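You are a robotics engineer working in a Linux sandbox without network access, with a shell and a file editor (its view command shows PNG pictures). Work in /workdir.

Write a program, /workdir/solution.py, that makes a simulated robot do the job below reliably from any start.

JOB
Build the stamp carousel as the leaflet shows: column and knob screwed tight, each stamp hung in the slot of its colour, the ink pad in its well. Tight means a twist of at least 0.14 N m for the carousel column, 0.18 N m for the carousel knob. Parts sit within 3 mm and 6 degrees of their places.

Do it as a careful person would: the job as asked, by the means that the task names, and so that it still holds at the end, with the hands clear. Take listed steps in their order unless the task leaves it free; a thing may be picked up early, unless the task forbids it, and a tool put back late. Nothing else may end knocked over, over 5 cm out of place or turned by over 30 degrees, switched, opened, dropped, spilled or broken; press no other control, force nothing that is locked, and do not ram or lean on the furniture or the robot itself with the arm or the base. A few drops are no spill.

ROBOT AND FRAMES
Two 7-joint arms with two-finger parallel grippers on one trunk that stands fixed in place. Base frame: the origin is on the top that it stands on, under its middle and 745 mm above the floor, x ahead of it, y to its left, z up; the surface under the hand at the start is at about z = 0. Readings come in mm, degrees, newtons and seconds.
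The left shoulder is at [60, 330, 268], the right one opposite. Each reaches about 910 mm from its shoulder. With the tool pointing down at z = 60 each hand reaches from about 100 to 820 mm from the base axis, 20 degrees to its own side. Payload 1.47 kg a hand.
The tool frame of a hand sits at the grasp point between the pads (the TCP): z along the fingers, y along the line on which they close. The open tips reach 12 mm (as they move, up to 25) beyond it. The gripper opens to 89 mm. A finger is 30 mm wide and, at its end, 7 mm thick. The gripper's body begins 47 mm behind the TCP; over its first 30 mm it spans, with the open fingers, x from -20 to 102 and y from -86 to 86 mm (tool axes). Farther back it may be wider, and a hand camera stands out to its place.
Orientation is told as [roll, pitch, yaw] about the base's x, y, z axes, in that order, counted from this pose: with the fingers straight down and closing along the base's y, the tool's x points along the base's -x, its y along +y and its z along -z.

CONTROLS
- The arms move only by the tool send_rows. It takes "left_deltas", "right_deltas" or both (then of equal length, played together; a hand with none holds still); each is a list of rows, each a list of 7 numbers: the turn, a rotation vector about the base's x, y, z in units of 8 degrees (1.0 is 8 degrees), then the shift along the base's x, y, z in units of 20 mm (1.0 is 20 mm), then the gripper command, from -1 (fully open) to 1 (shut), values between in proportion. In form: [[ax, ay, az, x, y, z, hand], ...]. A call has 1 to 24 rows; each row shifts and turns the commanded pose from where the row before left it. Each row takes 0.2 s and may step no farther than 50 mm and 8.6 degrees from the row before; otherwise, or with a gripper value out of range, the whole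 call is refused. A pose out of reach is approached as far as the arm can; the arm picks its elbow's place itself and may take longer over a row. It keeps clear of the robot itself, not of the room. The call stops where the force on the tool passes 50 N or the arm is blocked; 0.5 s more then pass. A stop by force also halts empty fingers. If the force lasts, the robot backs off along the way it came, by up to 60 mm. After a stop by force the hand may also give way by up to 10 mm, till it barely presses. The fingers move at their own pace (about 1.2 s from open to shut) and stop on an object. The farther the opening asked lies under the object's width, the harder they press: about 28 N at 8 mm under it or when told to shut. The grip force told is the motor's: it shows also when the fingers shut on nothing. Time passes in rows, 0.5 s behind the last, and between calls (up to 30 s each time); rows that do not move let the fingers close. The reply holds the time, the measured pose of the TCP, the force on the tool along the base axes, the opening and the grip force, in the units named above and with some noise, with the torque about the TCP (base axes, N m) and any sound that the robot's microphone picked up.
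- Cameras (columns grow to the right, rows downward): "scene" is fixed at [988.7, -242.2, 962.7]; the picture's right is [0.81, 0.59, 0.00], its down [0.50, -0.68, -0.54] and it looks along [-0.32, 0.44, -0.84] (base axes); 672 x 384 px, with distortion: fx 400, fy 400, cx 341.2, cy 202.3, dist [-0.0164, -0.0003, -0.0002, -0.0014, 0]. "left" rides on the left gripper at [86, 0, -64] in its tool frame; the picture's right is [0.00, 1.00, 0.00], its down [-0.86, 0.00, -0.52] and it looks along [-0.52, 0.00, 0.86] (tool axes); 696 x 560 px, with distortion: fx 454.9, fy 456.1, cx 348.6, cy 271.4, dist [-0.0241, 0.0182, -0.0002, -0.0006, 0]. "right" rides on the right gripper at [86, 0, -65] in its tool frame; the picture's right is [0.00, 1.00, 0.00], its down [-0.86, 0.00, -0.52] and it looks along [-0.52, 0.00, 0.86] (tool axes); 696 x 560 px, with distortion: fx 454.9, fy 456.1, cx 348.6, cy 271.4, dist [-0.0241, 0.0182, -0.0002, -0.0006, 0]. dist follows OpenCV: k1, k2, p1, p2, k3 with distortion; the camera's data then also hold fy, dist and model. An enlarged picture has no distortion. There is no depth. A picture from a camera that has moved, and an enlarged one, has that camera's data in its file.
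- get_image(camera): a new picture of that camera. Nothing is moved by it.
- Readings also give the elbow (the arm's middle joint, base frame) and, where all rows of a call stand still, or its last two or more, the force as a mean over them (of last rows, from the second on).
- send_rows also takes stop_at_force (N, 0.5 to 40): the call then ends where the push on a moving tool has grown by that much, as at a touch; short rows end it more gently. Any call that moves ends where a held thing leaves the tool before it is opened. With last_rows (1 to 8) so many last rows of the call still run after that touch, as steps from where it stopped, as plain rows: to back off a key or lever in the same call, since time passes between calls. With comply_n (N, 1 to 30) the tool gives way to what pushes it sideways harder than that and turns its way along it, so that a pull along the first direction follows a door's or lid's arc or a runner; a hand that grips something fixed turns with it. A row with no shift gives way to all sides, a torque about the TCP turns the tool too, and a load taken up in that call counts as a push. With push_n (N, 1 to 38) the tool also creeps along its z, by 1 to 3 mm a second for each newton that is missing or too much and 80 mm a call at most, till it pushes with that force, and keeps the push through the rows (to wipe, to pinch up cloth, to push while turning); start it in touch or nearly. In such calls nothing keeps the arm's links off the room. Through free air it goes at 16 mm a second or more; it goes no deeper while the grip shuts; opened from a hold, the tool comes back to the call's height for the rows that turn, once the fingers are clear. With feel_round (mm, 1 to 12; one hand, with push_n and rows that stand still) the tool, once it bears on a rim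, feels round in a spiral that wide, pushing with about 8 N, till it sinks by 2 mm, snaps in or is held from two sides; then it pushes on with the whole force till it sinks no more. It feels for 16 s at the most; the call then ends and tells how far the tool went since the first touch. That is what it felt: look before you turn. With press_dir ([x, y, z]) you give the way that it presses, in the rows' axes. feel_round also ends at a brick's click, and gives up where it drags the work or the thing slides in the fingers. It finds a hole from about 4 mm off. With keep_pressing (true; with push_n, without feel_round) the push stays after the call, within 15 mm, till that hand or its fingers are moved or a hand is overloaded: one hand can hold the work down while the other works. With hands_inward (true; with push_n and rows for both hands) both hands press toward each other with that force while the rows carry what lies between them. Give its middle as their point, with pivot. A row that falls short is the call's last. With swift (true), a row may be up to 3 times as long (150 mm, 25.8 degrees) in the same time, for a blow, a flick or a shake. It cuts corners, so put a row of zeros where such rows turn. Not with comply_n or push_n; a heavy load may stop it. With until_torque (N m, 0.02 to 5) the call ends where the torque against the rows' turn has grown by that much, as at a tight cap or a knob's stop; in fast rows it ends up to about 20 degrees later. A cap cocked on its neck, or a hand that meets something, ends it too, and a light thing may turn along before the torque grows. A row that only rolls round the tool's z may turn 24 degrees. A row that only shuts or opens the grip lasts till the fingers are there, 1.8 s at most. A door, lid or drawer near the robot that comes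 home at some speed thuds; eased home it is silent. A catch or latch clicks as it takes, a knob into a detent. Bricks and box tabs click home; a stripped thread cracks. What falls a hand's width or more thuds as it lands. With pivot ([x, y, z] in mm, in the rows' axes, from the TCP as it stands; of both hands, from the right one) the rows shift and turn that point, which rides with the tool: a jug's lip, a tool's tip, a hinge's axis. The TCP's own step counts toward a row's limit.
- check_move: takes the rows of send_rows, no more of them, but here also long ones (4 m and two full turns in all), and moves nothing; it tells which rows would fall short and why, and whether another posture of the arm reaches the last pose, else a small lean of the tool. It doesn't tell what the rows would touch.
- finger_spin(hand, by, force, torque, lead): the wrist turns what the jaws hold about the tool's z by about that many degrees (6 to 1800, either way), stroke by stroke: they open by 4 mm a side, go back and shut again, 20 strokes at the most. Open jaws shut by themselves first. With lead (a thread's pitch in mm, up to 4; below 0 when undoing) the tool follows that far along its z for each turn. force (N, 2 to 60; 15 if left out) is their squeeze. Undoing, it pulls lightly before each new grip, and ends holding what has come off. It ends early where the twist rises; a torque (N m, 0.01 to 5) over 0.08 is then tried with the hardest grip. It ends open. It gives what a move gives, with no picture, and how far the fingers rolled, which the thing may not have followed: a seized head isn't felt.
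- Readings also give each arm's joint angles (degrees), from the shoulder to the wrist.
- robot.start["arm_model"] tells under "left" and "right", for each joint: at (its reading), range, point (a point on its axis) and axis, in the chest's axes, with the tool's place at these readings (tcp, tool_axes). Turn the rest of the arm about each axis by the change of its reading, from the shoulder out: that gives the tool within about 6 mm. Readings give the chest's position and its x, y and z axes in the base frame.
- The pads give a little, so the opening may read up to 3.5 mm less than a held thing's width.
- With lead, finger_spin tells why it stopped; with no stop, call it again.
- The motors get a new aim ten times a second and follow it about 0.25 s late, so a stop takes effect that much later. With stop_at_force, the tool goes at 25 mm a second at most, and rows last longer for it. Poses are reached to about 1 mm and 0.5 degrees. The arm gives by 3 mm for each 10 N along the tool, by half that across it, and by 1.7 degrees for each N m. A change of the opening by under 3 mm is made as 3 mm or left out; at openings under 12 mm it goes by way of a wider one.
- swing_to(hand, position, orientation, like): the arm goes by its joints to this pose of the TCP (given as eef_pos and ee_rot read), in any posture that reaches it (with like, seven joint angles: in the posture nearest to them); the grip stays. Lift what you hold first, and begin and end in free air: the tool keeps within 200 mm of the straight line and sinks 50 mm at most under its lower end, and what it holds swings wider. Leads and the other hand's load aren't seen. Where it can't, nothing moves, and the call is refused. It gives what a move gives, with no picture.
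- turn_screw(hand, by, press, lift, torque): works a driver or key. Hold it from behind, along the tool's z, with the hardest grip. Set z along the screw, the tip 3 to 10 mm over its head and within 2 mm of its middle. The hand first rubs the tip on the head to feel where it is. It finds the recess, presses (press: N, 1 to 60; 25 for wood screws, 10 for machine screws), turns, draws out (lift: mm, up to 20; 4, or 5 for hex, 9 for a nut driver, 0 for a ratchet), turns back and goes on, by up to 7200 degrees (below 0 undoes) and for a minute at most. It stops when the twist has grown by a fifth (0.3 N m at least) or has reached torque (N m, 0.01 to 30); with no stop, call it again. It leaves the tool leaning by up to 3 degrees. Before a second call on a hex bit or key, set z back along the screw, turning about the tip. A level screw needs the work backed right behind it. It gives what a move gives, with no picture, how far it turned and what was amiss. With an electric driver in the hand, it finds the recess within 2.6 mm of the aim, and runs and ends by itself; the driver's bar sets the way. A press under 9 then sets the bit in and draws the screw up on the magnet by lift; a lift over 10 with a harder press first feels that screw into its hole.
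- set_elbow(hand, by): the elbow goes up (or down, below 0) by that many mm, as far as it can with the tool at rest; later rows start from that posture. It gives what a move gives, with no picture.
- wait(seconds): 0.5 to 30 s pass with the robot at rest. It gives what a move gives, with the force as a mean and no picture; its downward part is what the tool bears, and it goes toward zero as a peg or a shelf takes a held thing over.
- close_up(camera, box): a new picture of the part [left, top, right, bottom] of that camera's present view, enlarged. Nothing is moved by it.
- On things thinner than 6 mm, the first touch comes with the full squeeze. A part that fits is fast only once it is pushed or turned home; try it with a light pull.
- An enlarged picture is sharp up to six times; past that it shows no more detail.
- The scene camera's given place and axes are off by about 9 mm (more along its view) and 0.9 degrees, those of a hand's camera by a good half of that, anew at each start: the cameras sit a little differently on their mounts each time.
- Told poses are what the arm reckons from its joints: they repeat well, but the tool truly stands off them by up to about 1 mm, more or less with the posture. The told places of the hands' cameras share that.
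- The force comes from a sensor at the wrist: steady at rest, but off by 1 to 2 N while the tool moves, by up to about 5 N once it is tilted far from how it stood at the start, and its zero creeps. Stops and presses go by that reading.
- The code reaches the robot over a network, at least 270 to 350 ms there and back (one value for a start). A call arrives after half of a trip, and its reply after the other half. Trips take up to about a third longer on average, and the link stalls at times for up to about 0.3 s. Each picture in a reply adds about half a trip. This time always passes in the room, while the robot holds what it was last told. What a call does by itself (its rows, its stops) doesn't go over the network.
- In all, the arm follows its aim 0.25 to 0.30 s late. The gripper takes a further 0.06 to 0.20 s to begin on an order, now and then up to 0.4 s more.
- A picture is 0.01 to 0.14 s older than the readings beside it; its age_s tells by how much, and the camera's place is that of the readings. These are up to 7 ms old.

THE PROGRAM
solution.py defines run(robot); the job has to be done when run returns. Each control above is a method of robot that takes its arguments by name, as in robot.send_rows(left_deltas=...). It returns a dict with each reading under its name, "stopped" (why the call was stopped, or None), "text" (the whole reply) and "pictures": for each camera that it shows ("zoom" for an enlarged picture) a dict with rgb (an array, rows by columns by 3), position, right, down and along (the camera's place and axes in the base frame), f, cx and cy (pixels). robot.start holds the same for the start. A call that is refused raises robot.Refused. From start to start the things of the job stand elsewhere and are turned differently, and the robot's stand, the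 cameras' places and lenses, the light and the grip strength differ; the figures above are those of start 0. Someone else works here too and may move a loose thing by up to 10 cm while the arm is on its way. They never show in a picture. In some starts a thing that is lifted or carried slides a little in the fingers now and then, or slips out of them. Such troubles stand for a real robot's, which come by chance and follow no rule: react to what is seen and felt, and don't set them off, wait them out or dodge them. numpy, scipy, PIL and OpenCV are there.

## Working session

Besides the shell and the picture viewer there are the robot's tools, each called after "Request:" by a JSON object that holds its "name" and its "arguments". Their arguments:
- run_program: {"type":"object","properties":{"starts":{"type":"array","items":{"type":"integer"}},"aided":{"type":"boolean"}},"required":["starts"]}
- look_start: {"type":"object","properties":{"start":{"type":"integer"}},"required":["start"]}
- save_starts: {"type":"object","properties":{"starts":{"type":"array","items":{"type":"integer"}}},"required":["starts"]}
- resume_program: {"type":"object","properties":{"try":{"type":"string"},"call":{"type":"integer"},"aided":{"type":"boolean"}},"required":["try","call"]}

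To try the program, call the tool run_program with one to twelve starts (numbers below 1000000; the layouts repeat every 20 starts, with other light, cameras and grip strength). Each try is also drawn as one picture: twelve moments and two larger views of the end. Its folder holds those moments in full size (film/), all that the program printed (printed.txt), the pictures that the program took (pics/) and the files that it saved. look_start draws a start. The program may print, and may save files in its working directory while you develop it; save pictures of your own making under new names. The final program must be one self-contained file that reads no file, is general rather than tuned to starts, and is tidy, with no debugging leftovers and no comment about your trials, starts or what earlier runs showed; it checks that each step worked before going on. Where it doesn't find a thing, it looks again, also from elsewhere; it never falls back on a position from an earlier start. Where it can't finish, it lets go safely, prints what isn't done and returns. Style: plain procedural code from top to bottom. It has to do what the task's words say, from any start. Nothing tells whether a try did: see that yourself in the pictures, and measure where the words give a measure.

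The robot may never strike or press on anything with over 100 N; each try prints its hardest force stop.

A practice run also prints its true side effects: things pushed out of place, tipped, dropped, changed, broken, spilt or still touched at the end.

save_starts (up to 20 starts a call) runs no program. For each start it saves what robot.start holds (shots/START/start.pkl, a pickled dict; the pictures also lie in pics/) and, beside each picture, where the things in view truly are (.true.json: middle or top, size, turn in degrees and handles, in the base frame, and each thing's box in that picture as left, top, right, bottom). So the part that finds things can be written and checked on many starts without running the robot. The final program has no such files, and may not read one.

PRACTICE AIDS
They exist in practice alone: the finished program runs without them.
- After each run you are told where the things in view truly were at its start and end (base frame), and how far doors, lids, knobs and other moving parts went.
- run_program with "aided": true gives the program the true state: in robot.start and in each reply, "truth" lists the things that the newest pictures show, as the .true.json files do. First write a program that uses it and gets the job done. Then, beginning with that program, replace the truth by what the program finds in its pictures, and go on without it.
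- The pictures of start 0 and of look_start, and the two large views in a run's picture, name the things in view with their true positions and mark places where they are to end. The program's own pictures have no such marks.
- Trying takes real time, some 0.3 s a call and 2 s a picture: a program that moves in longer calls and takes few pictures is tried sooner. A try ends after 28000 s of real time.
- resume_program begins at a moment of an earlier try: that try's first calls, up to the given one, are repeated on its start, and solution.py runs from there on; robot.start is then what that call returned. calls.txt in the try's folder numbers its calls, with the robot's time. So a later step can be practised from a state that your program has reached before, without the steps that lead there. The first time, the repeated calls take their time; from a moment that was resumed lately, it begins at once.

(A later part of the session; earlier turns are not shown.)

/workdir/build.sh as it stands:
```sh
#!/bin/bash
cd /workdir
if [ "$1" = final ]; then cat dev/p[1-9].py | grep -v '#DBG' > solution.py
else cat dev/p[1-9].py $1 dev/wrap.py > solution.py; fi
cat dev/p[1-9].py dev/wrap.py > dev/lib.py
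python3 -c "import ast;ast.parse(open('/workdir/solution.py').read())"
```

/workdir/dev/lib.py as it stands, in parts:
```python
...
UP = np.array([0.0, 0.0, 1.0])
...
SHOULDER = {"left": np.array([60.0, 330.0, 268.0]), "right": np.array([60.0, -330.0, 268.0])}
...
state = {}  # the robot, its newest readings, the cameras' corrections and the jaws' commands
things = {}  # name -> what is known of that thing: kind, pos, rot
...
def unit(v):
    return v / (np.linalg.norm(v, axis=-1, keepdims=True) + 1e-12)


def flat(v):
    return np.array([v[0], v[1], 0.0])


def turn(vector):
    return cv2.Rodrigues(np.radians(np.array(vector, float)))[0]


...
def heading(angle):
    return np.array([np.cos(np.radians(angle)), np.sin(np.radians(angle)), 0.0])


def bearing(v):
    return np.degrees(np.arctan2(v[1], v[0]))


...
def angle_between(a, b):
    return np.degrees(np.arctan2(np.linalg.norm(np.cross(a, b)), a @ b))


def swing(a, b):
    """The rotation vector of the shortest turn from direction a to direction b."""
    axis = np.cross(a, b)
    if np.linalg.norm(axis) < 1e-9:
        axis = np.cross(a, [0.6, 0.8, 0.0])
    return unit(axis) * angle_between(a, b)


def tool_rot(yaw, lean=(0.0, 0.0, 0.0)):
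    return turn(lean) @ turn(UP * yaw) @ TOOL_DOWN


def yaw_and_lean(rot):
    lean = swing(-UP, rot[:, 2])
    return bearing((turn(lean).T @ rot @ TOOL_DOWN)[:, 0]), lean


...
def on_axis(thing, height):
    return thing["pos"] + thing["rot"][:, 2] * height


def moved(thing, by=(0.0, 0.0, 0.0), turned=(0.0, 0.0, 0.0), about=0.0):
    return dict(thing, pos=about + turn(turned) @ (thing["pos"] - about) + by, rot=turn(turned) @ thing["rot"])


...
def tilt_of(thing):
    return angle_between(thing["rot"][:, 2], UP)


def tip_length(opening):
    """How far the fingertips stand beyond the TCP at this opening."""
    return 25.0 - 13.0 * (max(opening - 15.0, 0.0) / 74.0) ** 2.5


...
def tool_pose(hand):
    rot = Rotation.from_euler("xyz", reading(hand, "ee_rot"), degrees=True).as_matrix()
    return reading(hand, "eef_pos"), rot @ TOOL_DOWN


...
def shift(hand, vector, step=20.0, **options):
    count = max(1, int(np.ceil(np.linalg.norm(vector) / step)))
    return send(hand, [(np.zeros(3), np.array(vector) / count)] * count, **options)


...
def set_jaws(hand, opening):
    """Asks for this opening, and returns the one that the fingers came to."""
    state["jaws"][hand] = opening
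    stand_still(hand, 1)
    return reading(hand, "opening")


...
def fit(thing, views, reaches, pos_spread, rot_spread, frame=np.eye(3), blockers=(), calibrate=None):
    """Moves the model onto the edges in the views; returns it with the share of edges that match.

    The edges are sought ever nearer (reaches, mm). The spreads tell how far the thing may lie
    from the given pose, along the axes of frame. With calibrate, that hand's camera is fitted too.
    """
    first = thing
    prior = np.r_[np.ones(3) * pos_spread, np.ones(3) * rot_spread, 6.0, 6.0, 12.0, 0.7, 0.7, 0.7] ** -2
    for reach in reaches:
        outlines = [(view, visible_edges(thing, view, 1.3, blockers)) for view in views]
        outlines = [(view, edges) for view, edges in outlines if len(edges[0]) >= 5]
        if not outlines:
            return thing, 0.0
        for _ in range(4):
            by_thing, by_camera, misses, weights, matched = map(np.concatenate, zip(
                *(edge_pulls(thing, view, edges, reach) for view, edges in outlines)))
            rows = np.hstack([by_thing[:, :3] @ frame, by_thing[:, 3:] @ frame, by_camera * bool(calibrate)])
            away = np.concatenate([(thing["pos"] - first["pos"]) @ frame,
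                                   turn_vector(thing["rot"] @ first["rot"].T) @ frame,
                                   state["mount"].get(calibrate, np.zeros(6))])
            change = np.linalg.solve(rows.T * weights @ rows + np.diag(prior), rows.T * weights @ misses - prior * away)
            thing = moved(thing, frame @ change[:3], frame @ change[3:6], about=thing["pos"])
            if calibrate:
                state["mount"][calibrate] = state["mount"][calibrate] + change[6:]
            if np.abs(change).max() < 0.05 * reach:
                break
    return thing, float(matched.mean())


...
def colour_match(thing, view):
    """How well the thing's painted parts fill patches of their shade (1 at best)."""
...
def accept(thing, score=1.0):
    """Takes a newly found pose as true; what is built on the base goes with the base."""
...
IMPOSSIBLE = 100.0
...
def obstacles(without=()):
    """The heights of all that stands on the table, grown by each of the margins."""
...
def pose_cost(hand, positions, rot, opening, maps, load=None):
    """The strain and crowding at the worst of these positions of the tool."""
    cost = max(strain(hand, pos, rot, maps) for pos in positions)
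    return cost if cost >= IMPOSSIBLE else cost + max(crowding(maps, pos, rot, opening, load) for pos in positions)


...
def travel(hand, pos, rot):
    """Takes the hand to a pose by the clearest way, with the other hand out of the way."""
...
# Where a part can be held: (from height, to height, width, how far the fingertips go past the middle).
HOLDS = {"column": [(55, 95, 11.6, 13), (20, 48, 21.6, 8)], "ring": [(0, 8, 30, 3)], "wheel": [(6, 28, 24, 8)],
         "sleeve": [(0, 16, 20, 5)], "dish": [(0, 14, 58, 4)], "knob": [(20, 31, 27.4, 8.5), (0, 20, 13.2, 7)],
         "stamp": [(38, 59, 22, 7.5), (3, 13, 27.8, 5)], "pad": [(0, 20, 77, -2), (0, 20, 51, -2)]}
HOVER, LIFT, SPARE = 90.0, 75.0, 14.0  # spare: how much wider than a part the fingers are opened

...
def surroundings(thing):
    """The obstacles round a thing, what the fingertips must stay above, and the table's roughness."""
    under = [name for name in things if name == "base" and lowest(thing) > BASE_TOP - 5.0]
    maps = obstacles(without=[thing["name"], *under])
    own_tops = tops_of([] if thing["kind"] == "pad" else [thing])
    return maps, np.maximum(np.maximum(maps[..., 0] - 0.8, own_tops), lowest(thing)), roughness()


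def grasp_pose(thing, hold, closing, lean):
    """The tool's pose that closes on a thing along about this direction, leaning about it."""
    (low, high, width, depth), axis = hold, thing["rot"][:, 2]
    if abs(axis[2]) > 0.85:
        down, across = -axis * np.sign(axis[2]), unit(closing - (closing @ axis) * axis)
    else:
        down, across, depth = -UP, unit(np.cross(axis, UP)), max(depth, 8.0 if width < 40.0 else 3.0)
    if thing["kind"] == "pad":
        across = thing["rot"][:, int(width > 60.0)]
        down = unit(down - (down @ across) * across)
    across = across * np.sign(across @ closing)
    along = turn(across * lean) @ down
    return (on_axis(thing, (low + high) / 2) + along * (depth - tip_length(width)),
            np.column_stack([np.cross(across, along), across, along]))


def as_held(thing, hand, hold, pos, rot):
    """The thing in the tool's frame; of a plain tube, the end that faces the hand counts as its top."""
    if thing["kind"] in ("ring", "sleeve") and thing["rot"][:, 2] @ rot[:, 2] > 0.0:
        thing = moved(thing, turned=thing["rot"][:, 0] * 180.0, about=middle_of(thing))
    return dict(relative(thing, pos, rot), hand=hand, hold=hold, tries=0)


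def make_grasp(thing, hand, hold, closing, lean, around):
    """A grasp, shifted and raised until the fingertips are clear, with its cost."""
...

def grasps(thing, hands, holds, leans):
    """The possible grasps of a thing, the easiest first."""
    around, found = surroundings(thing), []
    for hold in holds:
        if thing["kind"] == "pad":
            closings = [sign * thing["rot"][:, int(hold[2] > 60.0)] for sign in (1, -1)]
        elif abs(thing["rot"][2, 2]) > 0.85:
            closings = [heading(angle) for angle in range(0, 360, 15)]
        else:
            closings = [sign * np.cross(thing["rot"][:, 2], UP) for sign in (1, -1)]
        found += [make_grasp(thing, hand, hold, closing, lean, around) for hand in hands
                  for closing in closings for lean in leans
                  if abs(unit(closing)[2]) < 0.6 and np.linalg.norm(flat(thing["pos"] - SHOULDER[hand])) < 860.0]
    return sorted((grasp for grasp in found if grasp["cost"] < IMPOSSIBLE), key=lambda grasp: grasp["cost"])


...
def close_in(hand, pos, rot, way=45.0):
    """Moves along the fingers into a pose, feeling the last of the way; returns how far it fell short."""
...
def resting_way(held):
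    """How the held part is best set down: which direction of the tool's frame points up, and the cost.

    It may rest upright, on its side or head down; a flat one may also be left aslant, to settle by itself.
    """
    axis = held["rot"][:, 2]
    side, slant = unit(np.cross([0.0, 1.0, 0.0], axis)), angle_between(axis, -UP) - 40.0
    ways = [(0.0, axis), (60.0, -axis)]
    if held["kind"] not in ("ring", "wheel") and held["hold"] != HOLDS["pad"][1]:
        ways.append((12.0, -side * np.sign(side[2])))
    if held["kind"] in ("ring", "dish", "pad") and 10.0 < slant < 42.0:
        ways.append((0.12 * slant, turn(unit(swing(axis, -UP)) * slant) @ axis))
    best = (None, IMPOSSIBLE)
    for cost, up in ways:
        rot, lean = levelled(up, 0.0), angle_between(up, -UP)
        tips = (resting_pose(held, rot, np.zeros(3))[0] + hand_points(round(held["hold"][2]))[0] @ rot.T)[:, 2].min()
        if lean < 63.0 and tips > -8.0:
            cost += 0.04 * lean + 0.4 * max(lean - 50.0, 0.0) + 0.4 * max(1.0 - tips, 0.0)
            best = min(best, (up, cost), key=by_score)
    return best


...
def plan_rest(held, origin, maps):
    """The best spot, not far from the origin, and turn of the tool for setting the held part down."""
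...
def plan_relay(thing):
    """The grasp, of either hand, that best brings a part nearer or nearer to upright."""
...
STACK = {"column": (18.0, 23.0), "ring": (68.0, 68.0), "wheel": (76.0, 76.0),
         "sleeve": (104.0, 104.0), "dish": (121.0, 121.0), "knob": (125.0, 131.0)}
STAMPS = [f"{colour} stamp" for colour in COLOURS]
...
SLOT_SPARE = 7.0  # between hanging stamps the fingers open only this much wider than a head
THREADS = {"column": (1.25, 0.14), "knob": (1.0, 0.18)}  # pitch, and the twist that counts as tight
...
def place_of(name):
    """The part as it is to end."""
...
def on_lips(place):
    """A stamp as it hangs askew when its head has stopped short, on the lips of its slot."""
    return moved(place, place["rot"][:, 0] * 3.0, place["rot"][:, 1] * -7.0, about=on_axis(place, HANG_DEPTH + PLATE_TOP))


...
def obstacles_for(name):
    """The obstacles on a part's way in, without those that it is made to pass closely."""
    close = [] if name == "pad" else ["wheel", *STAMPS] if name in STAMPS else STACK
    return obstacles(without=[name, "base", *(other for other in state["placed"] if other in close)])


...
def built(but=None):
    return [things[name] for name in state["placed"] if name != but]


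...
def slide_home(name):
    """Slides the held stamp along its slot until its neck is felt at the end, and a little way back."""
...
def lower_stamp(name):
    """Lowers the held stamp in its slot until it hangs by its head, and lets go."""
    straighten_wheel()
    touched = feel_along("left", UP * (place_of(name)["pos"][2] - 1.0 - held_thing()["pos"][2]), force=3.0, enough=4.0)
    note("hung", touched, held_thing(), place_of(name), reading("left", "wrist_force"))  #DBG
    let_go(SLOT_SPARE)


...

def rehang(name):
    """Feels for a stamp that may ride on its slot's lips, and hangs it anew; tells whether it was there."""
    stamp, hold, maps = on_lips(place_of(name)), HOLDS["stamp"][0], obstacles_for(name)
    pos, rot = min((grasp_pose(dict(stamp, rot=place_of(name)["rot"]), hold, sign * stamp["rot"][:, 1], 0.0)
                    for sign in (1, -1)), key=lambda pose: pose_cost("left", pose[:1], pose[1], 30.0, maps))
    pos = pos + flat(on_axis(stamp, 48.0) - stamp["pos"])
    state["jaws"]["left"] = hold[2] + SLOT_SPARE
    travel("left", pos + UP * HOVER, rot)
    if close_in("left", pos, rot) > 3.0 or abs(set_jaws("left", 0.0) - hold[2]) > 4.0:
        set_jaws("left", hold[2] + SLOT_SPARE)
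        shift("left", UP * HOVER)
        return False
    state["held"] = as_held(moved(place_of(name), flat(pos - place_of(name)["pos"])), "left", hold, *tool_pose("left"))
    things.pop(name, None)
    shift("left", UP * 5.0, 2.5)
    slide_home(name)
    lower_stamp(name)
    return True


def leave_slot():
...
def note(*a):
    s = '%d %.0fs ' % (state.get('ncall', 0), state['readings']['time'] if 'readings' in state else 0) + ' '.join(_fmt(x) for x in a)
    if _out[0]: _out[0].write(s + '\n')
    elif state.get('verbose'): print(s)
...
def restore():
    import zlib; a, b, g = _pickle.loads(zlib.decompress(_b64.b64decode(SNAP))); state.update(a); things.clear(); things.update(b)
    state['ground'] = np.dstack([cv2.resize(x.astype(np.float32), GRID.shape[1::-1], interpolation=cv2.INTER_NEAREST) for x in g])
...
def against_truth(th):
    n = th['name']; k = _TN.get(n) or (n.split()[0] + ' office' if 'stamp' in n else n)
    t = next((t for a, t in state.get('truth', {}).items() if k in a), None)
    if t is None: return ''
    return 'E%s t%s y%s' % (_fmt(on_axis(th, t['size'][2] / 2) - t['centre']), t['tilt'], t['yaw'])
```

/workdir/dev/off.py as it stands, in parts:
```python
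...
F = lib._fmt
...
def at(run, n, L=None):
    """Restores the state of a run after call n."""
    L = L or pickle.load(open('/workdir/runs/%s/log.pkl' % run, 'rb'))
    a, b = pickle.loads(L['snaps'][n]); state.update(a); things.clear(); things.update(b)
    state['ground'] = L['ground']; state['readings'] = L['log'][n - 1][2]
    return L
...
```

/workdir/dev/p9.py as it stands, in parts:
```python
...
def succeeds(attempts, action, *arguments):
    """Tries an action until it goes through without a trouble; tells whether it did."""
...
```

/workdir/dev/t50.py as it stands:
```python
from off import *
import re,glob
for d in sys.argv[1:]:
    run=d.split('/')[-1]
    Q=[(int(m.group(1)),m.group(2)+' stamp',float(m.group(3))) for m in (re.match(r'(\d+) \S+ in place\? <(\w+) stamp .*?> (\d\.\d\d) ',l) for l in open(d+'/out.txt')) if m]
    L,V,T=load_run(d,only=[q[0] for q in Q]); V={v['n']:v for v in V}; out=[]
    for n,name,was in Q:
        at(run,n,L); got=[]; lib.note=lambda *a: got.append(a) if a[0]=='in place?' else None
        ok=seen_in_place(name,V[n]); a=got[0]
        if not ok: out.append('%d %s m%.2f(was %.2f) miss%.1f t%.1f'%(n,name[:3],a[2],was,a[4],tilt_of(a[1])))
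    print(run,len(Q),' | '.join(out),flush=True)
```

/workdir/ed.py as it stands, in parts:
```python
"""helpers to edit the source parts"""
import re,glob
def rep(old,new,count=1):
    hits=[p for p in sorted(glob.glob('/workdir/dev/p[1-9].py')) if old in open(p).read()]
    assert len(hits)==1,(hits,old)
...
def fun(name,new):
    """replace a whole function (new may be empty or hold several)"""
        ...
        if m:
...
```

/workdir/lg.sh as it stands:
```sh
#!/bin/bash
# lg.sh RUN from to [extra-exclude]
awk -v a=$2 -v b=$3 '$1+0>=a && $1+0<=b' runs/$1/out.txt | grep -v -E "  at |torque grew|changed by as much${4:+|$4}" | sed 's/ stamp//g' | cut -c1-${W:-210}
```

```bash
cd /workdir; cat dev/p3.py
```

```text
# ---------------------------------------------------------------- colours

# Hue from, hue to, least and greatest saturation, least and greatest brightness.
SHADES = {
    "red": (-10, 11, 0.58, 1, 50, 999), "orange": (12, 31, 0.72, 1, 70, 999),
    "yellow": (37, 58, 0.72, 1, 70, 999), "green": (100, 150, 0.42, 1, 35, 999),
    "teal": (158, 198, 0.47, 1, 35, 999), "blue": (206, 248, 0.42, 1, 20, 999),
    "purple": (252, 298, 0.38, 1, 35, 999), "pink": (318, 356, 0.28, 0.7, 75, 999),
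    "brass": (20, 54, 0.7, 1, 45, 999), "steel": (0, 360, 0, 0.26, 70, 999),
    "wood": (16, 42, 0.3, 0.85, 40, 999), "slate": (44, 260, 0, 0.42, 10, 85),
    "cream": (22, 52, 0.12, 0.5, 55, 999), "paper": (0, 360, 0, 0.32, 90, 999),
}
# What a thing is first seen by: a shade, where that is on it, its least and greatest length, and least width.
MARKS = {
    "base": [("slate", (0, 0, BASE_TOP), 235, 330, 94)],
    "column": [("steel", (0, 0, 110), 4, 45, 1.6), ("steel", (0, 0, 49.6), 8, 30, 3.2),
               ("steel", (0, 0, 51), 80, 135, 8), ("steel", (0, 0, 58), 80, 135, 8)],
    "ring": [("brass", (0, 0, 4), 22, 48, 8.8)],
    "wheel": [("teal", (0, 33, PLATE_TOP), 18, 45, 7.2), ("pink", (-23, -23, PLATE_TOP), 18, 45, 7.2)],
    "sleeve": [("brass", (0, 0, 8), 15, 45, 6)],
    "dish": [("hole", (0, 0, 4), 3, 11, 1.2)],
    "knob": [("brass", (0, 0, 23), 20, 65, 8)],
    "stamp": [(None, (0, 0, 49), 15, 50, 6)],
    "pad": [("blue", (0, 0, PAD_TOP), 45, 95, 18), ("blue", (0, 0, 3), 70, 105, 28),
            ("blue", (-25, 0, 7), 68, 100, 8), ("blue", (-8, 0, 3), 68, 110, 18)],
}
# How things rest, as (tilt, height of what they rest on): as laid out, and after a fall.
USUAL_RESTS = {"base": [(0, 0)], "ring": [(0, 6), (0, 17)], "dish": [(0, 0), (0, 8)]}
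OTHER_RESTS = {"column": [(90, 4), (90, 16)], "sleeve": [(90, 8), (0, 18)], "pad": [(180, 4), (90, 4), (0, 18), (180, 18)],
               "dish": [(11, 0), (0, 18), (180, 4), (180, 18), (90, 4)],
               "knob": [(180, 4), (180, 18), (70, 6), (94, 6), (0, 18)],
               "stamp": [(94, 6), (94, 18), (47, 2), (0, 18), (180, 8)]}
SURE_SCORES = {"stamp": 0.5, "column": 0.55, "knob": 0.95}  # below these, the other ways to rest are tried too
LEVELS = (0.0, BOARD_TOP, 17.3)  # what things rest on: the table, a board, the ring's supports or the base
CLUTTER_TOP = 32.0  # the height allowed for at the edge of whatever else stands on the table
GRID = np.moveaxis(np.mgrid[220.0:830.0:2.0, -400.0:880.0:2.0], 0, -1)  # the table within reach


def shade_mask(view, shade):
    """The pixels of a shade; a hole is whatever is small and much darker than what lies round it."""
    if "shades" not in view:
        hsv = cv2.cvtColor(cv2.GaussianBlur(view["rgb"].astype(np.float32) / GRADES, (0, 0), 0.8), cv2.COLOR_RGB2HSV)
        masks = {"hole": hsv[..., 2] < 0.72 * cv2.morphologyEx(hsv[..., 2], cv2.MORPH_CLOSE, np.ones((19, 19)))}
        for name, bounds in SHADES.items():
            least, most = np.array(bounds, float).reshape(3, 2).T
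            masks[name] = cv2.inRange(hsv, least, most) | cv2.inRange(hsv, least + [360, 0, 0], most + [360, 0, 0])
        view["shades"] = {name: np.packbits(mask, axis=1) for name, mask in masks.items()}
    return np.unpackbits(view["shades"][shade], axis=1, count=view["rgb"].shape[1])


def painted_parts(thing, view):
    """The thing's parts of a sure shade, as (shade, convex pieces)."""
    kind = thing["kind"]
    if kind == "base":
        return [("slate", [prism(rectangle(0, BASE_HALF), 0, BASE_TOP)])]
    if kind == "pad":
        label, tin = prism(rectangle(0, LABEL_HALF), PAD_TOP, PAD_TOP), prism(rectangle(0, TIN_HALF), 0, LID_RIM)
        return [("blue", [label if unit(view["place"] - thing["pos"]) @ thing["rot"][:, 2] > 0.45 else tin])]
    if kind == "wheel":
        return [(colour, [prism(wheel_patch(slot), PLATE_TOP, PLATE_TOP)]) for slot, colour in enumerate(COLOURS)]
    if kind == "stamp":
        return [(thing["name"].split()[0], pieces(kind)[-1:])]
    return [({"column": "steel", "dish": "cream"}.get(kind, "brass"), pieces(kind))]


def silhouette(view, thing, convex_pieces):
    mask = np.zeros(view["rgb"].shape[:2], np.uint8)
    place, axes = camera_of(view)
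    for corners in convex_pieces:
        corners = thing["pos"] + corners @ thing["rot"].T
        corners = corners[(corners - place) @ axes[2] > 15.0]
        if len(corners):
            cv2.fillConvexPoly(mask, cv2.convexHull((project(view, corners) * 4).astype(np.int32)), 1, shift=2)
    return mask


def grown(mask, pixels):
    return cv2.dilate(mask, np.ones((2 * int(pixels) + 1,) * 2, np.uint8))


def colour_match(thing, view):
    """How well the thing's painted parts fill patches of their shade (1 at best)."""
    scores = []
    for shade, convex_pieces in painted_parts(thing, view):
        inside = silhouette(view, thing, convex_pieces)
        left, top, width, height = cv2.boundingRect(inside)
        rim = int(4.0 / pixel_size(view, thing["pos"])) + 1
        box = np.s_[max(top - rim, 0):top + height + rim, max(left - rim, 0):left + width + rim]
        inside, seen = inside[box], shade_mask(view, shade)[box]
        around = grown(inside, rim) - inside
        if shade == "steel" and tilt_of(thing) < 45.0:  # upright steel mirrors the table
            scores.append(0.75 - 0.75 * (seen & around).sum() / (1.0 + around.sum()))
        else:
            scores.append((inside & seen).sum() / (1.0 + inside.sum() + (seen & around).sum()))
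    return float(np.mean(scores))


# ---------------------------------------------------------------- finding things

def from_above(view, image, height):
    """The image as it falls on the table's grid at this height."""
    pixels = project(view, np.dstack([GRID, np.full(GRID.shape[:2], height)]))
    return cv2.remap(image, pixels.astype(np.float32), None, cv2.INTER_LINEAR)


def covered(view, names):
    """The pixels that the fingers and the named things take up."""
    pos, rot = view["tool"]
    mask = silhouette(view, {"pos": pos, "rot": rot},
                      [prism(rectangle(middle[:2], half[:2]), middle[2] - half[2], middle[2] + half[2])
                       for middle, half in zip(*hand_boxes(view["opening"]))][:8])
    for name in names:
        mask |= silhouette(view, things[name], pieces(things[name]["kind"]))
    return grown(mask, 3)


def sightings(view, shade, shortest, longest, narrowest, height, taken):
    """Patches of a shade and size outside the taken pixels, as (pixel, bearing of the long side)."""
    mask = cv2.morphologyEx(shade_mask(view, shade) & (1 - taken), cv2.MORPH_CLOSE, np.ones((3, 3)))
    mask = cv2.morphologyEx(mask, cv2.MORPH_OPEN, np.ones((3, 3) if longest < 200 else (9, 9)))
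    found = []
    for contour in cv2.findContours(mask, cv2.RETR_EXTERNAL, cv2.CHAIN_APPROX_SIMPLE)[0]:
        outline = np.array([point_at_height(view, p[0], height)[:2] for p in cv2.convexHull(contour)])
        middle, sides, angle = cv2.minAreaRect(outline.astype(np.float32))
        if shortest <= max(sides) <= longest and min(sides) > narrowest:
            found.append((project(view, np.array([*middle, height])), angle + 90.0 * (sides[1] > sides[0])))
    return found


def all_rests(name):
    return USUAL_RESTS.get(name, [(0, 4)]) + OTHER_RESTS.get(name.split()[-1], [])


def on_open_table(point):
    """Whether a point is on the table's grid and not behind the leaflet's lower edge."""
    if "leaflet" in things:
        ahead, across, _ = (point - things["leaflet"]["pos"]) @ things["leaflet"]["rot"]
        if ahead < -8.0 and abs(across) < LEAFLET_HALF:
            return False
    return (GRID[0, 0] < point[:2]).all() and (point[:2] < GRID[-1, -1]).all()


def guesses(name, view, rests):
    """For each patch in the view, the poses at rest in which the thing would explain it."""
    kind = name.split()[-1]
    taken = covered(view, [other for other in others_than(name) if kind != "column" or other == "leaflet"])
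    for shade, mark, *size in MARKS[kind]:
        for pixel, angle in sightings(view, shade or name.split()[0], *size, mark[2] if size[0] < 80 else BASE_TOP, taken):
            if not on_open_table(point_at_height(view, pixel, 15.0)):
                continue
            all_round = angle + np.arange(0, 360, 15)
            level_yaws = {"base": [angle, angle + 180], "pad": [angle + 90], "wheel": all_round}.get(kind, [0])
            if name == "base" and name in things:  # a push does not turn it end for end
                level_yaws = [yaw for yaw in level_yaws if heading(yaw) @ things[name]["rot"][:, 0] >= 0.0]
            group = []
            for tilt, ground in rests:
                for yaw in all_round if tilt % 180 else level_yaws:
                    rot = turn(UP * yaw) @ turn([0, tilt, 0])
                    height = ground - lowest(new_thing(name, np.zeros(3), rot)) + (rot @ mark)[2]
                    group.append(new_thing(name, point_at_height(view, pixel, height) - rot @ mark, rot))
            if group:
                yield group


def shows(view, thing):
    """Whether the view holds the whole thing, with little in front of it."""
    corners = corners_of(thing)
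    if not in_picture(view, project(view, corners)).all() or hidden_by_fingers(view, corners).mean() > 0.2:
        return False
    inside = silhouette(view, thing, pieces(thing["kind"]))
    return (inside & covered(view, others_than(thing["name"]))).sum() < 0.3 * inside.sum()


def others_than(name):
    """The things whose places are sure and that may hide this one."""
    return [other for other in things if name != "base" and other not in (name, "base", *state["doubtful"])]


def may_lean(thing):
    return thing["kind"] in ("wheel", "dish", "pad") or 15.0 < tilt_of(thing) < 165.0


def fit_flat(thing, views, reaches, spread, **options):
    """Fits a thing that can only slide and turn on what it stands on."""
    return fit(thing, views, reaches, (spread, spread, 1e-3), (1e-3, 1e-3, spread / 4.0), **options)


def settle(thing, views, reaches, rise=4.0, lean=None):
    """Fits a thing that rests on the table or a board; returns it with a score (1 at best)."""
    lean = lean or (6.0 if may_lean(thing) else 0.4)
    if thing["kind"] == "base":  # a camera that is not yet calibrated misjudges its height and tilt
        thing, match = fit(dict(thing, pos=flat(thing["pos"])), views, (20, 12, 6, 3, 1.5), (20, 20, 12), (0.7, 0.7, 5))
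        thing = new_thing("base", flat(thing["pos"]), turn(UP * bearing(thing["rot"][:, 0])))
    else:
        thing, match = fit(thing, views, reaches, (6, 6, rise), (lean, lean, 8))
    if lowest(thing) < -1.5:
        sight = middle_of(thing) - camera_of(views[0])[0]
        thing = moved(thing, -sight * lowest(thing) / sight[2])
        thing, match = fit(thing, views, reaches[-2:], (6, 6, 0.05), (lean, lean, 8))
    if thing["kind"] != "base":
        match *= on_open_table(middle_of(thing)) * min(
            in_picture(views[0], project(views[0], corners_of(thing))).mean() / 0.75, 1.0)
    afloat = max(lowest(thing) - BASE_TOP - 3.0, 0.0)
    askew = abs(tilt_of(thing) - resting_tilt(thing))
    tint = np.mean([colour_match(thing, view) for view in views])
    return thing, match * (0.25 + tint) - 0.05 * afloat - 0.005 * askew


def by_score(result):
    return result[1]


def resting_tilt(thing):
    return min((tilt for tilt, _ in all_rests(thing["name"])), key=lambda tilt: abs(tilt - tilt_of(thing)))


def grounded(thing, view, expected):
    """The thing as it most likely rests: at its usual tilt, and moved along the line of sight onto a surface."""
    tilt, usual = tilt_of(thing), resting_tilt(thing)
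    if abs(usual - tilt) < (25.0 if 60 < usual < 120 else 2.5):
        thing = moved(thing, turned=unit(np.cross(UP, thing["rot"][:, 2])) * (usual - tilt), about=middle_of(thing))
    height = (2.0 * lowest(thing) + expected) / 3.0 - 2.0 * (2.5 < tilt < 20.0)
    level = min(LEVELS, key=lambda level: abs(level - height))
    sight = middle_of(thing) - camera_of(view)[0]
    return moved(thing, sight * (level - lowest(thing)) / sight[2])


def polish(thing, views, reaches=(3, 1.5), rise=4.0, enough=0.75):
    """Settles the thing again from nearby poses, as long as that gives a better score."""
    expected, best, last = lowest(thing), settle(thing, views, reaches, rise), -1.0
    while last + 0.03 < best[1] < enough:
        thing, last = best
        mark = thing["pos"] + thing["rot"] @ MARKS[thing["kind"]][0][1]
        sight = unit(mark - camera_of(views[0])[0])
        starts = [moved(thing, by=sight * rise * step) for step in (-2.2, -1.1, 1.1, 2.2) if rise > 1.0]
        if may_lean(thing):
            starts += [moved(thing, turned=axis * 7.0, about=mark) for axis in (*np.eye(3), *-np.eye(3))]
        best = max([best] + [settle(start, views, reaches, rise) for start in starts], key=by_score)
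    if rise > 1.0:
        thing, score = settle(grounded(best[0], views[0], expected), views, reaches[-2:], 1e-3, 1e-3)
        if score > best[1] - 0.15:
            return thing, max(score, best[1])
    return best


def best_pose(name, views, rests):
    """The pose of this thing that the views bear out best, with its score."""
    rough = []
    for view in views:
        for group in guesses(name, view, rests):
            tints = [colour_match(guess, view) for guess in group]
            group = [settle(guess, [view], (4, 2.5), 0.1) for guess, tint in zip(group, tints)
                     if tint > max(0.3, max(tints) - 0.25)]
            rough += [(*polish(thing, [view], rise=0.1, enough=0.6), view)
                      for thing, score in sorted(group, key=by_score)[-3:] if score > 0.2]
    best = (None, 0.0)
    for thing, score, view in sorted(rough, key=by_score, reverse=True)[:4]:
        if score > best[1] - 0.1:
            near = [view] + sorted((v for v in views if v is not view and shows(v, thing)),
                                   key=lambda v: pixel_size(v, thing["pos"]))[:2]
            thing, score = polish(thing, near, enough=0.9)
            astray = max(np.linalg.norm(thing["pos"] - things.get(name, thing)["pos"]) - 150.0, 0.0)
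            refuted = sum(np.linalg.norm(thing["pos"] - pos) < 20.0 for pos in state["refuted"].get(name, []))
            best = max(best, (thing, score - min(astray / 2000.0, 0.1) - 0.12 * refuted), key=by_score)
    return best


def accept(thing, score=1.0):
    """Takes a newly found pose as true; what is built on the base goes with the base."""
    note("found", thing, score, against_truth(thing))  #DBG
    if thing["name"] == "base":
        for name in state["placed"]:
            things[name] = in_room(relative(things[name], things["base"]["pos"], things["base"]["rot"]),
                                   thing["pos"], thing["rot"])
    things[thing["name"]] = thing
    state["doubtful"].discard(thing["name"])


def distrust(thing):
    """Takes note that a thing is to be sought again, and rather elsewhere than at this pose."""
    state["refuted"].setdefault(thing["name"], []).append(thing["pos"])
    state["doubtful"].add(thing["name"])


def find(names, views, least=0.4):
    """Finds these things in the views, the clearest first; returns the names of those not found."""
    found = {}
    for name in names:
        found[name] = best_pose(name, views, USUAL_RESTS.get(name, [(0, 4)]))
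        if found[name][1] > SURE_SCORES.get(name.split()[-1], 0.7):
            accept(*found.pop(name))
    for name in found:
        rests = OTHER_RESTS.get(name.split()[-1], [])
        thing, score = best_pose(name, views, rests)
        found[name] = max(found[name], (thing, score - 0.05), key=by_score)
    while found and max(found.values(), key=by_score)[1] > least:
        name = max(found, key=lambda name: found[name][1])
        accept(*found.pop(name))
        for other, (thing, _) in found.items():
            if thing and np.linalg.norm(middle_of(thing) - middle_of(things[name])) < 20.0:
                found[other] = best_pose(other, views, all_rests(other))
    if found: note("not found", list(found.items()))  #DBG
    return list(found)


def find_leaflet(views):
    """Finds the leaflet by its lower edge, where its paper meets the table."""
    seen, paper = 1e-3, 0.0
    for view in views:
        free = 1 - covered(view, things)
        seen = seen + from_above(view, free.astype(np.float32), 0.0)
        paper = paper + from_above(view, (free & shade_mask(view, "paper")).astype(np.float32), 0.0)
    best = (0.3, None)
    for yaw in range(-30, 31, 2):
        ahead, across = np.einsum("ij,ikl->jkl", turn(UP * yaw)[:2, :2], np.mgrid[-130:131:2, -220:221:2])
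        kernel = (np.abs(ahead) < 12.0) * (np.abs(across) < LEAFLET_HALF) * -np.sign(ahead)
        answer = cv2.filter2D(paper / seen, -1, kernel / (kernel > 0).sum(), borderType=cv2.BORDER_CONSTANT)
        if answer.max() > best[0]:
            best = (answer.max(), new_thing("leaflet", [*GRID.reshape(-1, 2)[answer.argmax()], 0.0], turn(UP * yaw)))
    if best[1]:
        things["leaflet"], match = fit(best[1], views, (12, 6, 3, 1.5), (5, 15, 0.01), (0.01, 0.01, 2))
        note("leaflet", best, things["leaflet"], match)  #DBG


# ---------------------------------------------------------------- the table's map

def map_ground(view):
    """Adds to the map where the view shows the table, where that is bare, and where it has a step."""
    free = (1 - covered(view, things)).astype(np.float32)
    level = cv2.GaussianBlur(np.log(view["rgb"].sum(2, np.float32) / GRADES + 30.0), (0, 0), 1.3)
    slope = np.hypot(cv2.Sobel(level, -1, 1, 0), cv2.Sobel(level, -1, 0, 1)) / 8.0
    wood = free * shade_mask(view, "wood")
    state["ground"] = state["ground"] + np.dstack([
        from_above(view, free, CLUTTER_TOP - 8.0), from_above(view, wood, CLUTTER_TOP - 8.0),
        from_above(view, wood, BOARD_TOP), from_above(view, wood * np.minimum(slope, 0.03), BOARD_TOP)])


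def review(view):
    """Checks that the loose things in the view are where they were, and seeks those that are not."""
    for name, thing in things.items():
        if name not in ("base", "leaflet", *state["placed"]) and shows(view, thing):
            if polish(thing, [view], enough=0.4)[1] < 0.36:
                note("doubt", thing, polish(thing, [view], enough=0.4), against_truth(thing))  #DBG
                state["doubtful"].add(name)
    find(sorted(state["doubtful"] - {"base"}), [view], least=0.5)
    map_ground(view)
```

```bash
cd /workdir; cat > /tmp/e1.py <<'EOF'
import sys; sys.path.insert(0,'/workdir')
from ed import *
fun('seen_in_place','''
def seen_in_place(name, view):
    """Whether the view shows the part in its place; a threaded one may still stand high."""
    place = place_of(name)
    heights = sorted(set(STACK[name])) if name in THREADS else [place["pos"][2]]
    starts = [moved(place, UP * (height - place["pos"][2])) for height in heights] + [on_lips(place)] * (name in STAMPS)
    fits = [fit(start, [view], (3.5, 1.5, 0.6), 2, (2, 2, 4), blockers=built(name)) for start in starts]
    if name in STAMPS and fits[1][1] < max(fits[0][1] + 0.15, 0.75):  # a head alone does not tell the two apart
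        fits.pop()
    thing, match = max(fits, key=by_score)
    miss = np.hypot(np.linalg.norm(flat(thing["pos"] - place["pos"])),
                    thing["pos"][2] - np.clip(thing["pos"][2], heights[0], heights[-1]))
    note("in place?", thing, match, colour_match(thing, view), miss, thing["pos"] - place["pos"], against_truth(thing))  #DBG
    if match < 0.45 or colour_match(thing, view) < 0.25 or miss > 2.8 or tilt_of(thing) > 5.0:
        return False
    accept(thing if name in ("wheel", *STAMPS) else dict(place, pos=np.append(place["pos"][:2], thing["pos"][2])))
    return True
''')
EOF
python3 /tmp/e1.py && ./build.sh && cd dev && time python3 t50.py /workdir/runs/033_* /workdir/runs/03[12]_*
```

```text
033_start400 24 363 red m0.91(was 0.71) miss5.3 t6.0 | 474 red m0.91(was 0.64) miss8.1 t6.7 | 510 red m0.94(was 0.62) miss7.7 t6.7
033_start402 26 382 ora m0.89(was 0.89) miss2.8 t0.4 | 384 ora m0.95(was 0.95) miss3.2 t0.2
033_start403 24 
033_start406 24 
033_start407 24 
033_start409 24 
033_start410 24 
033_start413 23 561 tea m0.84(was 0.84) miss0.5 t0.5 | 688 tea m0.87(was 0.87) miss0.6 t0.4
033_start416 27 528 pin m0.87(was 0.87) miss3.4 t0.3 | 530 pin m0.98(was 0.98) miss2.9 t0.7 | 532 pin m0.78(was 0.78) miss3.0 t0.3
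033_start419 24 
031_start102 16 
031_start103 16 
031_start107 16 
031_start113 0 
031_start117 16 453 red m0.84(was 0.55) miss8.1 t5.6 | 523 red m0.83(was 0.60) miss8.2 t6.5
031_start214 16 
031_start220 18 456 gre m0.98(was 0.98) miss3.1 t0.6 | 458 gre m1.00(was 1.00) miss4.0 t0.6
031_start232 16 
031_start236 16 
031_start251 20 412 pin m0.90(was 0.90) miss2.8 t0.2 | 414 pin m0.93(was 0.93) miss3.3 t0.6 | 416 pin m0.59(was 0.59) miss3.0 t1.7 | 419 pin m1.00(was 1.00) miss3.7 t0.3
032_start113 16 
032_start220 17 468 yel m0.83(was 0.83) miss2.8 t0.1
032_start251 16 
032_start301 17 516 tea m0.75(was 0.75) miss2.9 t0.4
032_start304 16 
032_start305 16 
032_start308 14 
032_start310 16 
032_start315 17 427 red m1.00(was 1.00) miss3.2 t0.1
032_start318 16 
real	0m57.507s
user	0m53.698s
sys	0m1.777s
```

```bash
cd /workdir; grep -h "in place?\|TROUBLE\|slots\| wheel <" runs/033_start416/out.txt | awk '$1>515 && $1<560' | cut -c1-200; echo; grep -h "in place?\|TROUBLE\|slots\| wheel <" runs/031_start251/out.txt | awk '$1>400 && $1<430' | cut -c1-200; cat snap.py; ls runs | tail -12
```

```text
520 1147s wheel <wheel [611.7 245.5 76.0] t0.5>-16 y-158.5> 0.32 
528 1163s in place? <pink stamp [634.1 299.0 44.3] t0.3>61 y69.9> 0.87 0.81 3.39 [2.8 -1.1 1.6] 
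530 1169s in place? <pink stamp [633.0 298.1 43.9] t0.7>-10 y69.7> 0.98 0.83 2.88 [1.7 -2.0 1.1] 
532 1173s in place? <pink stamp [633.9 299.4 44.0] t0.3>107 y69.7> 0.78 0.77 2.96 [2.6 -0.7 1.2] 
535 1181s in place? <pink stamp [632.8 298.9 43.9] t0.7>-109 y69.8> 0.99 0.83 2.26 [1.5 -1.3 1.1] 
538 1187s slots <wheel [610.4 246.5 76.0] t0.2>-60 y-159.4> 0.90 0.49 
540 1189s in place? <teal stamp [630.3 192.6 43.9] t1.0>36 y-69.4> 0.95 0.68 1.24 [-0.5 0.4 1.1] 
540 1189s in place? <purple stamp [664.3 267.7 43.8] t0.6>-27 y20.7> 0.81 0.71 1.20 [-0.4 0.8 0.8] 
540 1189s in place? <red stamp [590.0 300.8 42.8] t0.3>-176 y110.6> 0.91 0.56 0.31 [0.0 0.1 -0.3] 
540 1189s in place? <pink stamp [634.0 298.7 44.9] t0.8>-75 y65.6> 0.97 0.79 1.99 [-0.3 -0.6 1.9] 
540 1189s in place? <yellow stamp [556.8 226.2 43.3] t0.8>14 y-159.4> 0.98 0.52 0.81 [0.7 0.2 0.3] 
540 1189s in place? <blue stamp [663.2 223.2 44.2] t0.7>-17 y-24.3> 0.88 0.69 1.48 [-0.1 0.6 1.3] 
540 1189s in place? <orange stamp [557.9 269.9 43.4] t0.8>-64 y155.7> 0.91 0.50 0.70 [0.4 -0.5 0.3] 
540 1189s in place? <green stamp [587.0 194.1 41.9] t0.5>-175 y-114.4> 0.88 0.44 1.25 [0.5 0.4 -1.0] 
559 1225s in place? <pad [483.6 212.4 13.0] t0.3>157 y-156.1> 1.00 0.92 1.43 [0.9 -0.6 1.0] 

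404 882s wheel <wheel [640.1 216.5 76.0] t0.3>-23 y-166.0> 0.25 E[0.2 -0.5 -0.0] t0 y-166.0
412 897s in place? <pink stamp [668.6 267.9 43.6] t0.2>45 y58.2> 0.90 0.79 2.82 [-1.8 2.1 0.5] E[0.7 -0.0 0.6] t0 y-122.0
414 900s in place? <pink stamp [667.7 267.5 43.6] t0.6>-4 y58.4> 0.93 0.89 3.26 [-2.7 1.7 0.6] E[-0.0 -0.5 0.6] t0 y-122.0
416 905s in place? <pink stamp [668.4 267.8 41.9] t1.7>-5 y58.3> 0.59 0.76 3.03 [-2.0 1.9 -1.1] E[1.3 -0.3 -1.1] t0 y-122.0
419 912s in place? <pink stamp [667.7 268.3 43.5] t0.3>-132 y58.2> 1.00 0.83 3.70 [-2.8 2.4 0.5] E[-0.5 0.1 0.5] t0 y-122.0
419 912s TROUBLE the pink stamp is not seen in its place
423 919s slots <wheel [640.6 216.5 76.0] t0.1>137 y-163.5> 0.96 0.53 E[0.6 -0.5 -0.0] t0 y-163.0
425 921s in place? <pink stamp [667.7 268.0 43.5] t0.5>-54 y61.7> 0.95 0.88 1.01 [-0.6 0.6 0.6] E[-0.1 -0.2 0.5] t0 y-122.0
import sys,pickle,base64,zlib,numpy as np
L=pickle.load(open('/workdir/runs/%s/log.pkl'%sys.argv[1],'rb')); n=int(sys.argv[2])
a,b=pickle.loads(L['snaps'][n]); g=[x[::2,::2].astype(np.float16) for x in np.moveaxis(L['ground'],-1,0)]
print('SNAP=%r'%base64.b64encode(zlib.compress(pickle.dumps((a,b,g)))).decode())
032_start315
032_start318
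033_start400
033_start402
033_start403
033_start406
033_start407
033_start409
033_start410
033_start413
033_start416
033_start419
```

```bash
cd /workdir; cat > /tmp/e2.py <<'EOF'
import sys; sys.path.insert(0,'/workdir')
from ed import *
rep('''HOLDS = {"column": [(55, 95, 11.6, 13), (20, 48, 21.6, 8)], "ring": [(0, 8, 30, 3)], "wheel": [(6, 28, 24, 8)],
         "sleeve": [(0, 16, 20, 5)], "dish": [(0, 14, 58, 4)], "knob": [(20, 31, 27.4, 8.5), (0, 20, 13.2, 7)],
         "stamp": [(38, 59, 22, 7.5), (3, 13, 27.8, 5)], "pad": [(0, 20, 77, -2), (0, 20, 51, -2)]}
''','''END_TO_END = {"sleeve": (3, 13, 16, 6), "knob": (11, 21, 31.6, 8), "stamp": (25, 35, 59.5, 8)}
HOLDS = {"column": [(55, 95, 11.6, 13), (20, 48, 21.6, 8)], "ring": [(0, 8, 30, 3)], "wheel": [(6, 28, 24, 8)],
         "sleeve": [(0, 16, 20, 5), END_TO_END["sleeve"]], "dish": [(0, 14, 58, 4)],
         "knob": [(20, 31, 27.4, 8.5), (0, 20, 13.2, 7), END_TO_END["knob"]],
         "stamp": [(38, 59, 22, 7.5), (3, 13, 27.8, 5), END_TO_END["stamp"]],
         "pad": [(0, 20, 77, -2), (0, 20, 51, -2)]}
''')
fun('grasp_pose','''
def closing_lines(thing, hold):
    """The directions along which the fingers can close on a thing for this hold."""
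    axis = thing["rot"][:, 2]
    if thing["kind"] == "pad":
        line = thing["rot"][:, int(hold[2] > 60.0)]
    elif hold in END_TO_END.values():
        line = axis
    elif abs(axis[2]) > 0.85:
        return [unit(heading(angle) - (heading(angle) @ axis) * axis) for angle in range(0, 360, 15)]
    else:
        line = unit(np.cross(axis, UP))
    return [line, -line]


def grasp_pose(thing, hold, closing, lean):
    """The tool's pose that closes on a thing along about this direction, leaning about it."""
    (low, high, width, depth), axis = hold, thing["rot"][:, 2]
    across = max(closing_lines(thing, hold), key=lambda line: line @ closing)
    if abs(axis[2]) > 0.85:
        down = -axis * np.sign(axis[2])
    else:
        down, depth = -UP, max(depth, 8.0 if width < 40.0 else 3.0)
    along = turn(across * lean) @ unit(down - (down @ across) * across)
    return (on_axis(thing, (low + high) / 2) + along * (depth - tip_length(width)),
            np.column_stack([np.cross(across, along), across, along]))
''')
fun('grasps','''
def grasps(thing, hands, holds, leans):
    """The possible grasps of a thing, the easiest first."""
    around = surroundings(thing)
    hands = [hand for hand in hands if np.linalg.norm(flat(thing["pos"] - SHOULDER[hand])) < 860.0]
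    found = [make_grasp(thing, hand, hold, closing, lean, around) for hold in holds for hand in hands
             for closing in closing_lines(thing, hold) if abs(closing[2]) < 0.6 for lean in leans]
    return sorted((grasp for grasp in found if grasp["cost"] < IMPOSSIBLE), key=lambda grasp: grasp["cost"])
''')
rep('''    side, slant = unit(np.cross([0.0, 1.0, 0.0], axis)), angle_between(axis, -UP) - 40.0
''','''    hinge, slant = unit(swing(axis, -UP)), angle_between(axis, -UP) - 40.0
''')
rep('''ways.append((12.0, -side * np.sign(side[2])))''','''ways.append((12.0, turn(hinge * 90.0) @ axis))''')
rep('''turn(unit(swing(axis, -UP)) * slant) @ axis))''','''turn(hinge * slant) @ axis))''')
EOF
python3 /tmp/e2.py && ./build.sh && cat dev/t15.py && cat > dev/t51.py <<'EOF'
from off import *
at('033_start413',433); th=things['red stamp']; print(F(th),F(things['base']))
import time; t=time.time()
g=plan_relay(th); print(time.time()-t, g and (g['hand'],g['hold'],g['lean'],g['cost'],F(g['pos']),F(yaw_and_lean(g['rot'])),F(g['held'])))
if g:
    p=plan_rest(g['held'],th['pos'],obstacles(without=['red stamp'])); print(p['cost'],F(p['thing']),F(yaw_and_lean(p['rot'])))
EOF
cd dev; python3 t51.py
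```

```text
from off import *
import time
state['verbose']=0
for s in map(int,sys.argv[1:]):
    T,G=pickle.load(open('/workdir/dev/found%d.pkl'%s,'rb')); begin(FakeRobot); things.update(T); state['ground']=G
    out=[]
    for n in list(STACK)+sorted(STAMPS,key=ease_of)+['pad']:
        t0=time.time(); line=n[:4]+':'
        for k in range(4):
            g=plan_fetch(things[n],IMPOSSIBLE if k else 8.0)
            if g: line+=' D%d(%.1f+%.1f)'%(g['lean'],g['cost'],plan_placing(g['held'],place_of(n),obstacles_for(n))[1]); break
            g=plan_relay(things[n])
            if not g: line+=' FAIL'; break
            r=plan_rest(g['held'],things[n]['pos'],obstacles([n])); line+=' %s h%d l%d(%.1f)->%s t%d(%.1f)'%(g['hand'][0],HOLDS[things[n]['kind']].index(g['hold']),g['lean'],g['cost'],r['spot'][:2].astype(int),tilt_of(r['thing']),r['cost'])
            th=r['thing']; things[n]=new_thing(n,th['pos']+UP*8,th['rot'])
        things[n]=place_of(n); state['placed'].add(n)
        if 'D0(0' not in line[:11] and 'D0(1' not in line[:11] and 'D0(2' not in line[:11]: out.append(line+(' [%.0fs]'%(time.time()-t0) if time.time()-t0>4 else ''))
    print(s,' | '.join(out),flush=True)
<red stamp [603.2 415.6 15.1] t94.0>-171 y8.8> <base [573.5 266.8 -0.0] t0.0>-166 y90.1>
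1.226928949356079 ('left', (25, 35, 59.5, 8), -15, np.float64(12.132168879185489), '[570.5 426.0 28.5]', '[-81.43 [-14.2 -6.2 0.0]]', '<red stamp [-10.9 29.6 19.0] t90.0>-90 y0.0>')
17.215665966689233 <red stamp [551.1 522.8 13.9] t90.0>110 y20.0> [-160.00 [0.0 -0.0 0.0]]
```

```bash
cd /workdir; cat > /tmp/e3.py <<'EOF'
import sys; sys.path.insert(0,'/workdir')
from ed import *
fun('rehang','''
def rehang(name):
    """Feels for a stamp that may ride on its slot's lips, and hangs it anew; tells whether it was there."""
    place, hold, maps = place_of(name), HOLDS["stamp"][0], obstacles_for(name)
    pos, opening = grasp_pose(place, hold, heading(0.0), 0.0)[0], hold[2] + SLOT_SPARE
    rot = min((tool_rot(bearing(place["rot"][:, 0]) + more) for more in (0, 180)),
              key=lambda rot: pose_cost("left", [pos], rot, opening, maps))
    state["jaws"]["left"] = opening
    travel("left", pos + UP * HOVER, rot)
    if close_in("left", pos, rot) > 3.0 or abs(set_jaws("left", 0.0) - hold[2]) > 4.0:
        set_jaws("left", opening)
        shift("left", UP * HOVER)
        return False
    state["held"] = as_held(place, "left", hold, *tool_pose("left"))
    things.pop(name, None)
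    shift("left", UP * 5.0, 2.5)
    slide_home(name)
    lower_stamp(name)
    return True
''')
rep('''    for _ in range(4):
        note("slid"''','''    for _ in range(6):
        note("slid"''')
EOF
python3 /tmp/e3.py; W=150 ./lg.sh 033_start400 340 372; W=150 ./lg.sh 033_start413 420 440
```

```text
340 742s hung 2.84 <pink [467.5 138.7 44.7] t0.1>-153 y30.6> <pink [466.8 138.9 42.8] t0.0>0 y-120.4> [0.8 1.0 0.6]
344 746s in place? <pink [468.6 139.4 43.7] t0.0>169 y-120.4> 0.99 0.61 2.09 [1.8 0.5 0.9] 
344 746s found <pink [468.6 139.4 43.7] t0.0>169 y-120.4> 1.00 
344 746s plan red direct left [38 59 22 7.50] 0 0.00 [513.8 670.6 74.0] [-165.00 [-0.0 -0.0 0.0]]
347 752s seen <red [513.2 670.6 8.0] t0.0>164 y8.6> 1.11 was <red [513.8 670.6 8.0] t0.0>101 y8.5> 
347 752s found <red [513.2 670.6 8.0] t0.0>164 y8.6> 1.00 
350 760s gripped red 0.00 22.10 28.20
354 769s held <red [-0.0 -0.3 66.0] t179.5>164 y6.3> 0.79 was <red [-0.6 -0.3 66.5] t180.0>-149 y6.3> 
354 769s wheel <wheel [496.5 189.1 76.0] t0.1>15 y13.4> 0.42 
357 778s slid 0.00 <red [511.4 132.6 52.8] t0.1>-98 y-82.1> <red [510.8 132.8 42.9] t0.0>0 y-75.4>
359 782s hung 2.01 <red [510.0 132.1 43.9] t0.1>-100 y-83.6> <red [510.2 132.6 42.9] t0.0>0 y-76.0> [0.5 0.9 1.1]
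363 786s in place? <red [509.6 132.1 42.3] t2.7>102 y-76.2> 0.71 0.76 1.01 [-0.6 -0.5 -0.6] 
363 786s found <red [509.6 132.1 42.3] t2.7>102 y-76.2> 1.00 
363 786s plan purple direct left [38 59 22 7.50] 0 0.00 [580.0 672.6 74.0] [-150.00 [-0.0 -0.0 0.0]]
366 793s seen <purple [579.5 672.3 8.0] t0.0>-179 y1.9> 1.10 was <purple [580.0 672.6 8.0] t0.0>133 y2.1> 
366 793s found <purple [579.5 672.3 8.0] t0.0>-179 y1.9> 1.00 
369 800s gripped purple 0.00 22.10 28.20
421 994s seen <red [579.3 661.3 8.0] t0.0>86 y1.9> 1.06 was <red [579.1 660.9 8.0] t0.0>47 y1.9> 
421 994s found <red [579.3 661.3 8.0] t0.0>86 y1.9> 1.00 
424 1002s gripped red 0.00 22.10 28.10
427 1008s    >> send_rows heard: thud | stopped in row 11 (left hand): the held thing left the tool; the commanded pose is now the measured one
427 1008s TROUBLE stopped in row 11 (left hand): the held thing left the tool; the commanded pose is now the measured one
431 1013s slots <wheel [573.5 221.3 76.0] t0.0>-62 y90.9> 0.97 0.53 
431 1013s found <wheel [573.5 221.3 76.0] t0.0>-62 y90.9> 1.00 
433 1017s doubt <red [636.7 387.8 0.1] t0.2>-51 y-15.9> [<red [636.4 388.5 -0.0] t0.0>10 y-15.9> 0.05] 
433 1017s found <red [603.2 415.6 15.1] t94.0>-171 y8.8> 0.80 
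433 1017s TROUBLE the hands cannot get at the red
437 1025s slots <wheel [573.3 221.2 76.0] t0.1>-144 y90.9> 0.98 0.53 
437 1025s found <wheel [573.3 221.2 76.0] t0.1>-144 y90.9> 1.00 
439 1030s found <red [603.7 418.4 23.0] t94.0>-171 y-51.5> 0.69 
439 1030s TROUBLE the hands cannot get at the red
```

```bash
cd /workdir; cat > dev/e40.py <<'EOF'

def main():
    restore()
    state["troubled"] = True
    note(sorted(state["placed"]), sorted(state["tried"]))
    succeeds(4, do_step, "red stamp")
    for names in ([*STAMPS, "pad"],):
        if any([succeeds(4, do_step, name) for name in sorted(set(names) - state["placed"], key=ease_of)]):
            succeeds(2, inspect)
    succeeds(3, withdraw)
    print(sorted(state["placed"]))
EOF
(cat dev/e40.py; python3 snap.py 033_start400 362) > dev/_e.py && ./build.sh dev/_e.py; sed -n 360,365p runs/033_start400/calls.txt | cut -c1-150
```

```text
360 783.0 s send_rows
361 784.5 s send_rows
362 785.9 s send_rows
363 786.2 s close_up
364 792.6 s send_rows
365 793.0 s get_image
```

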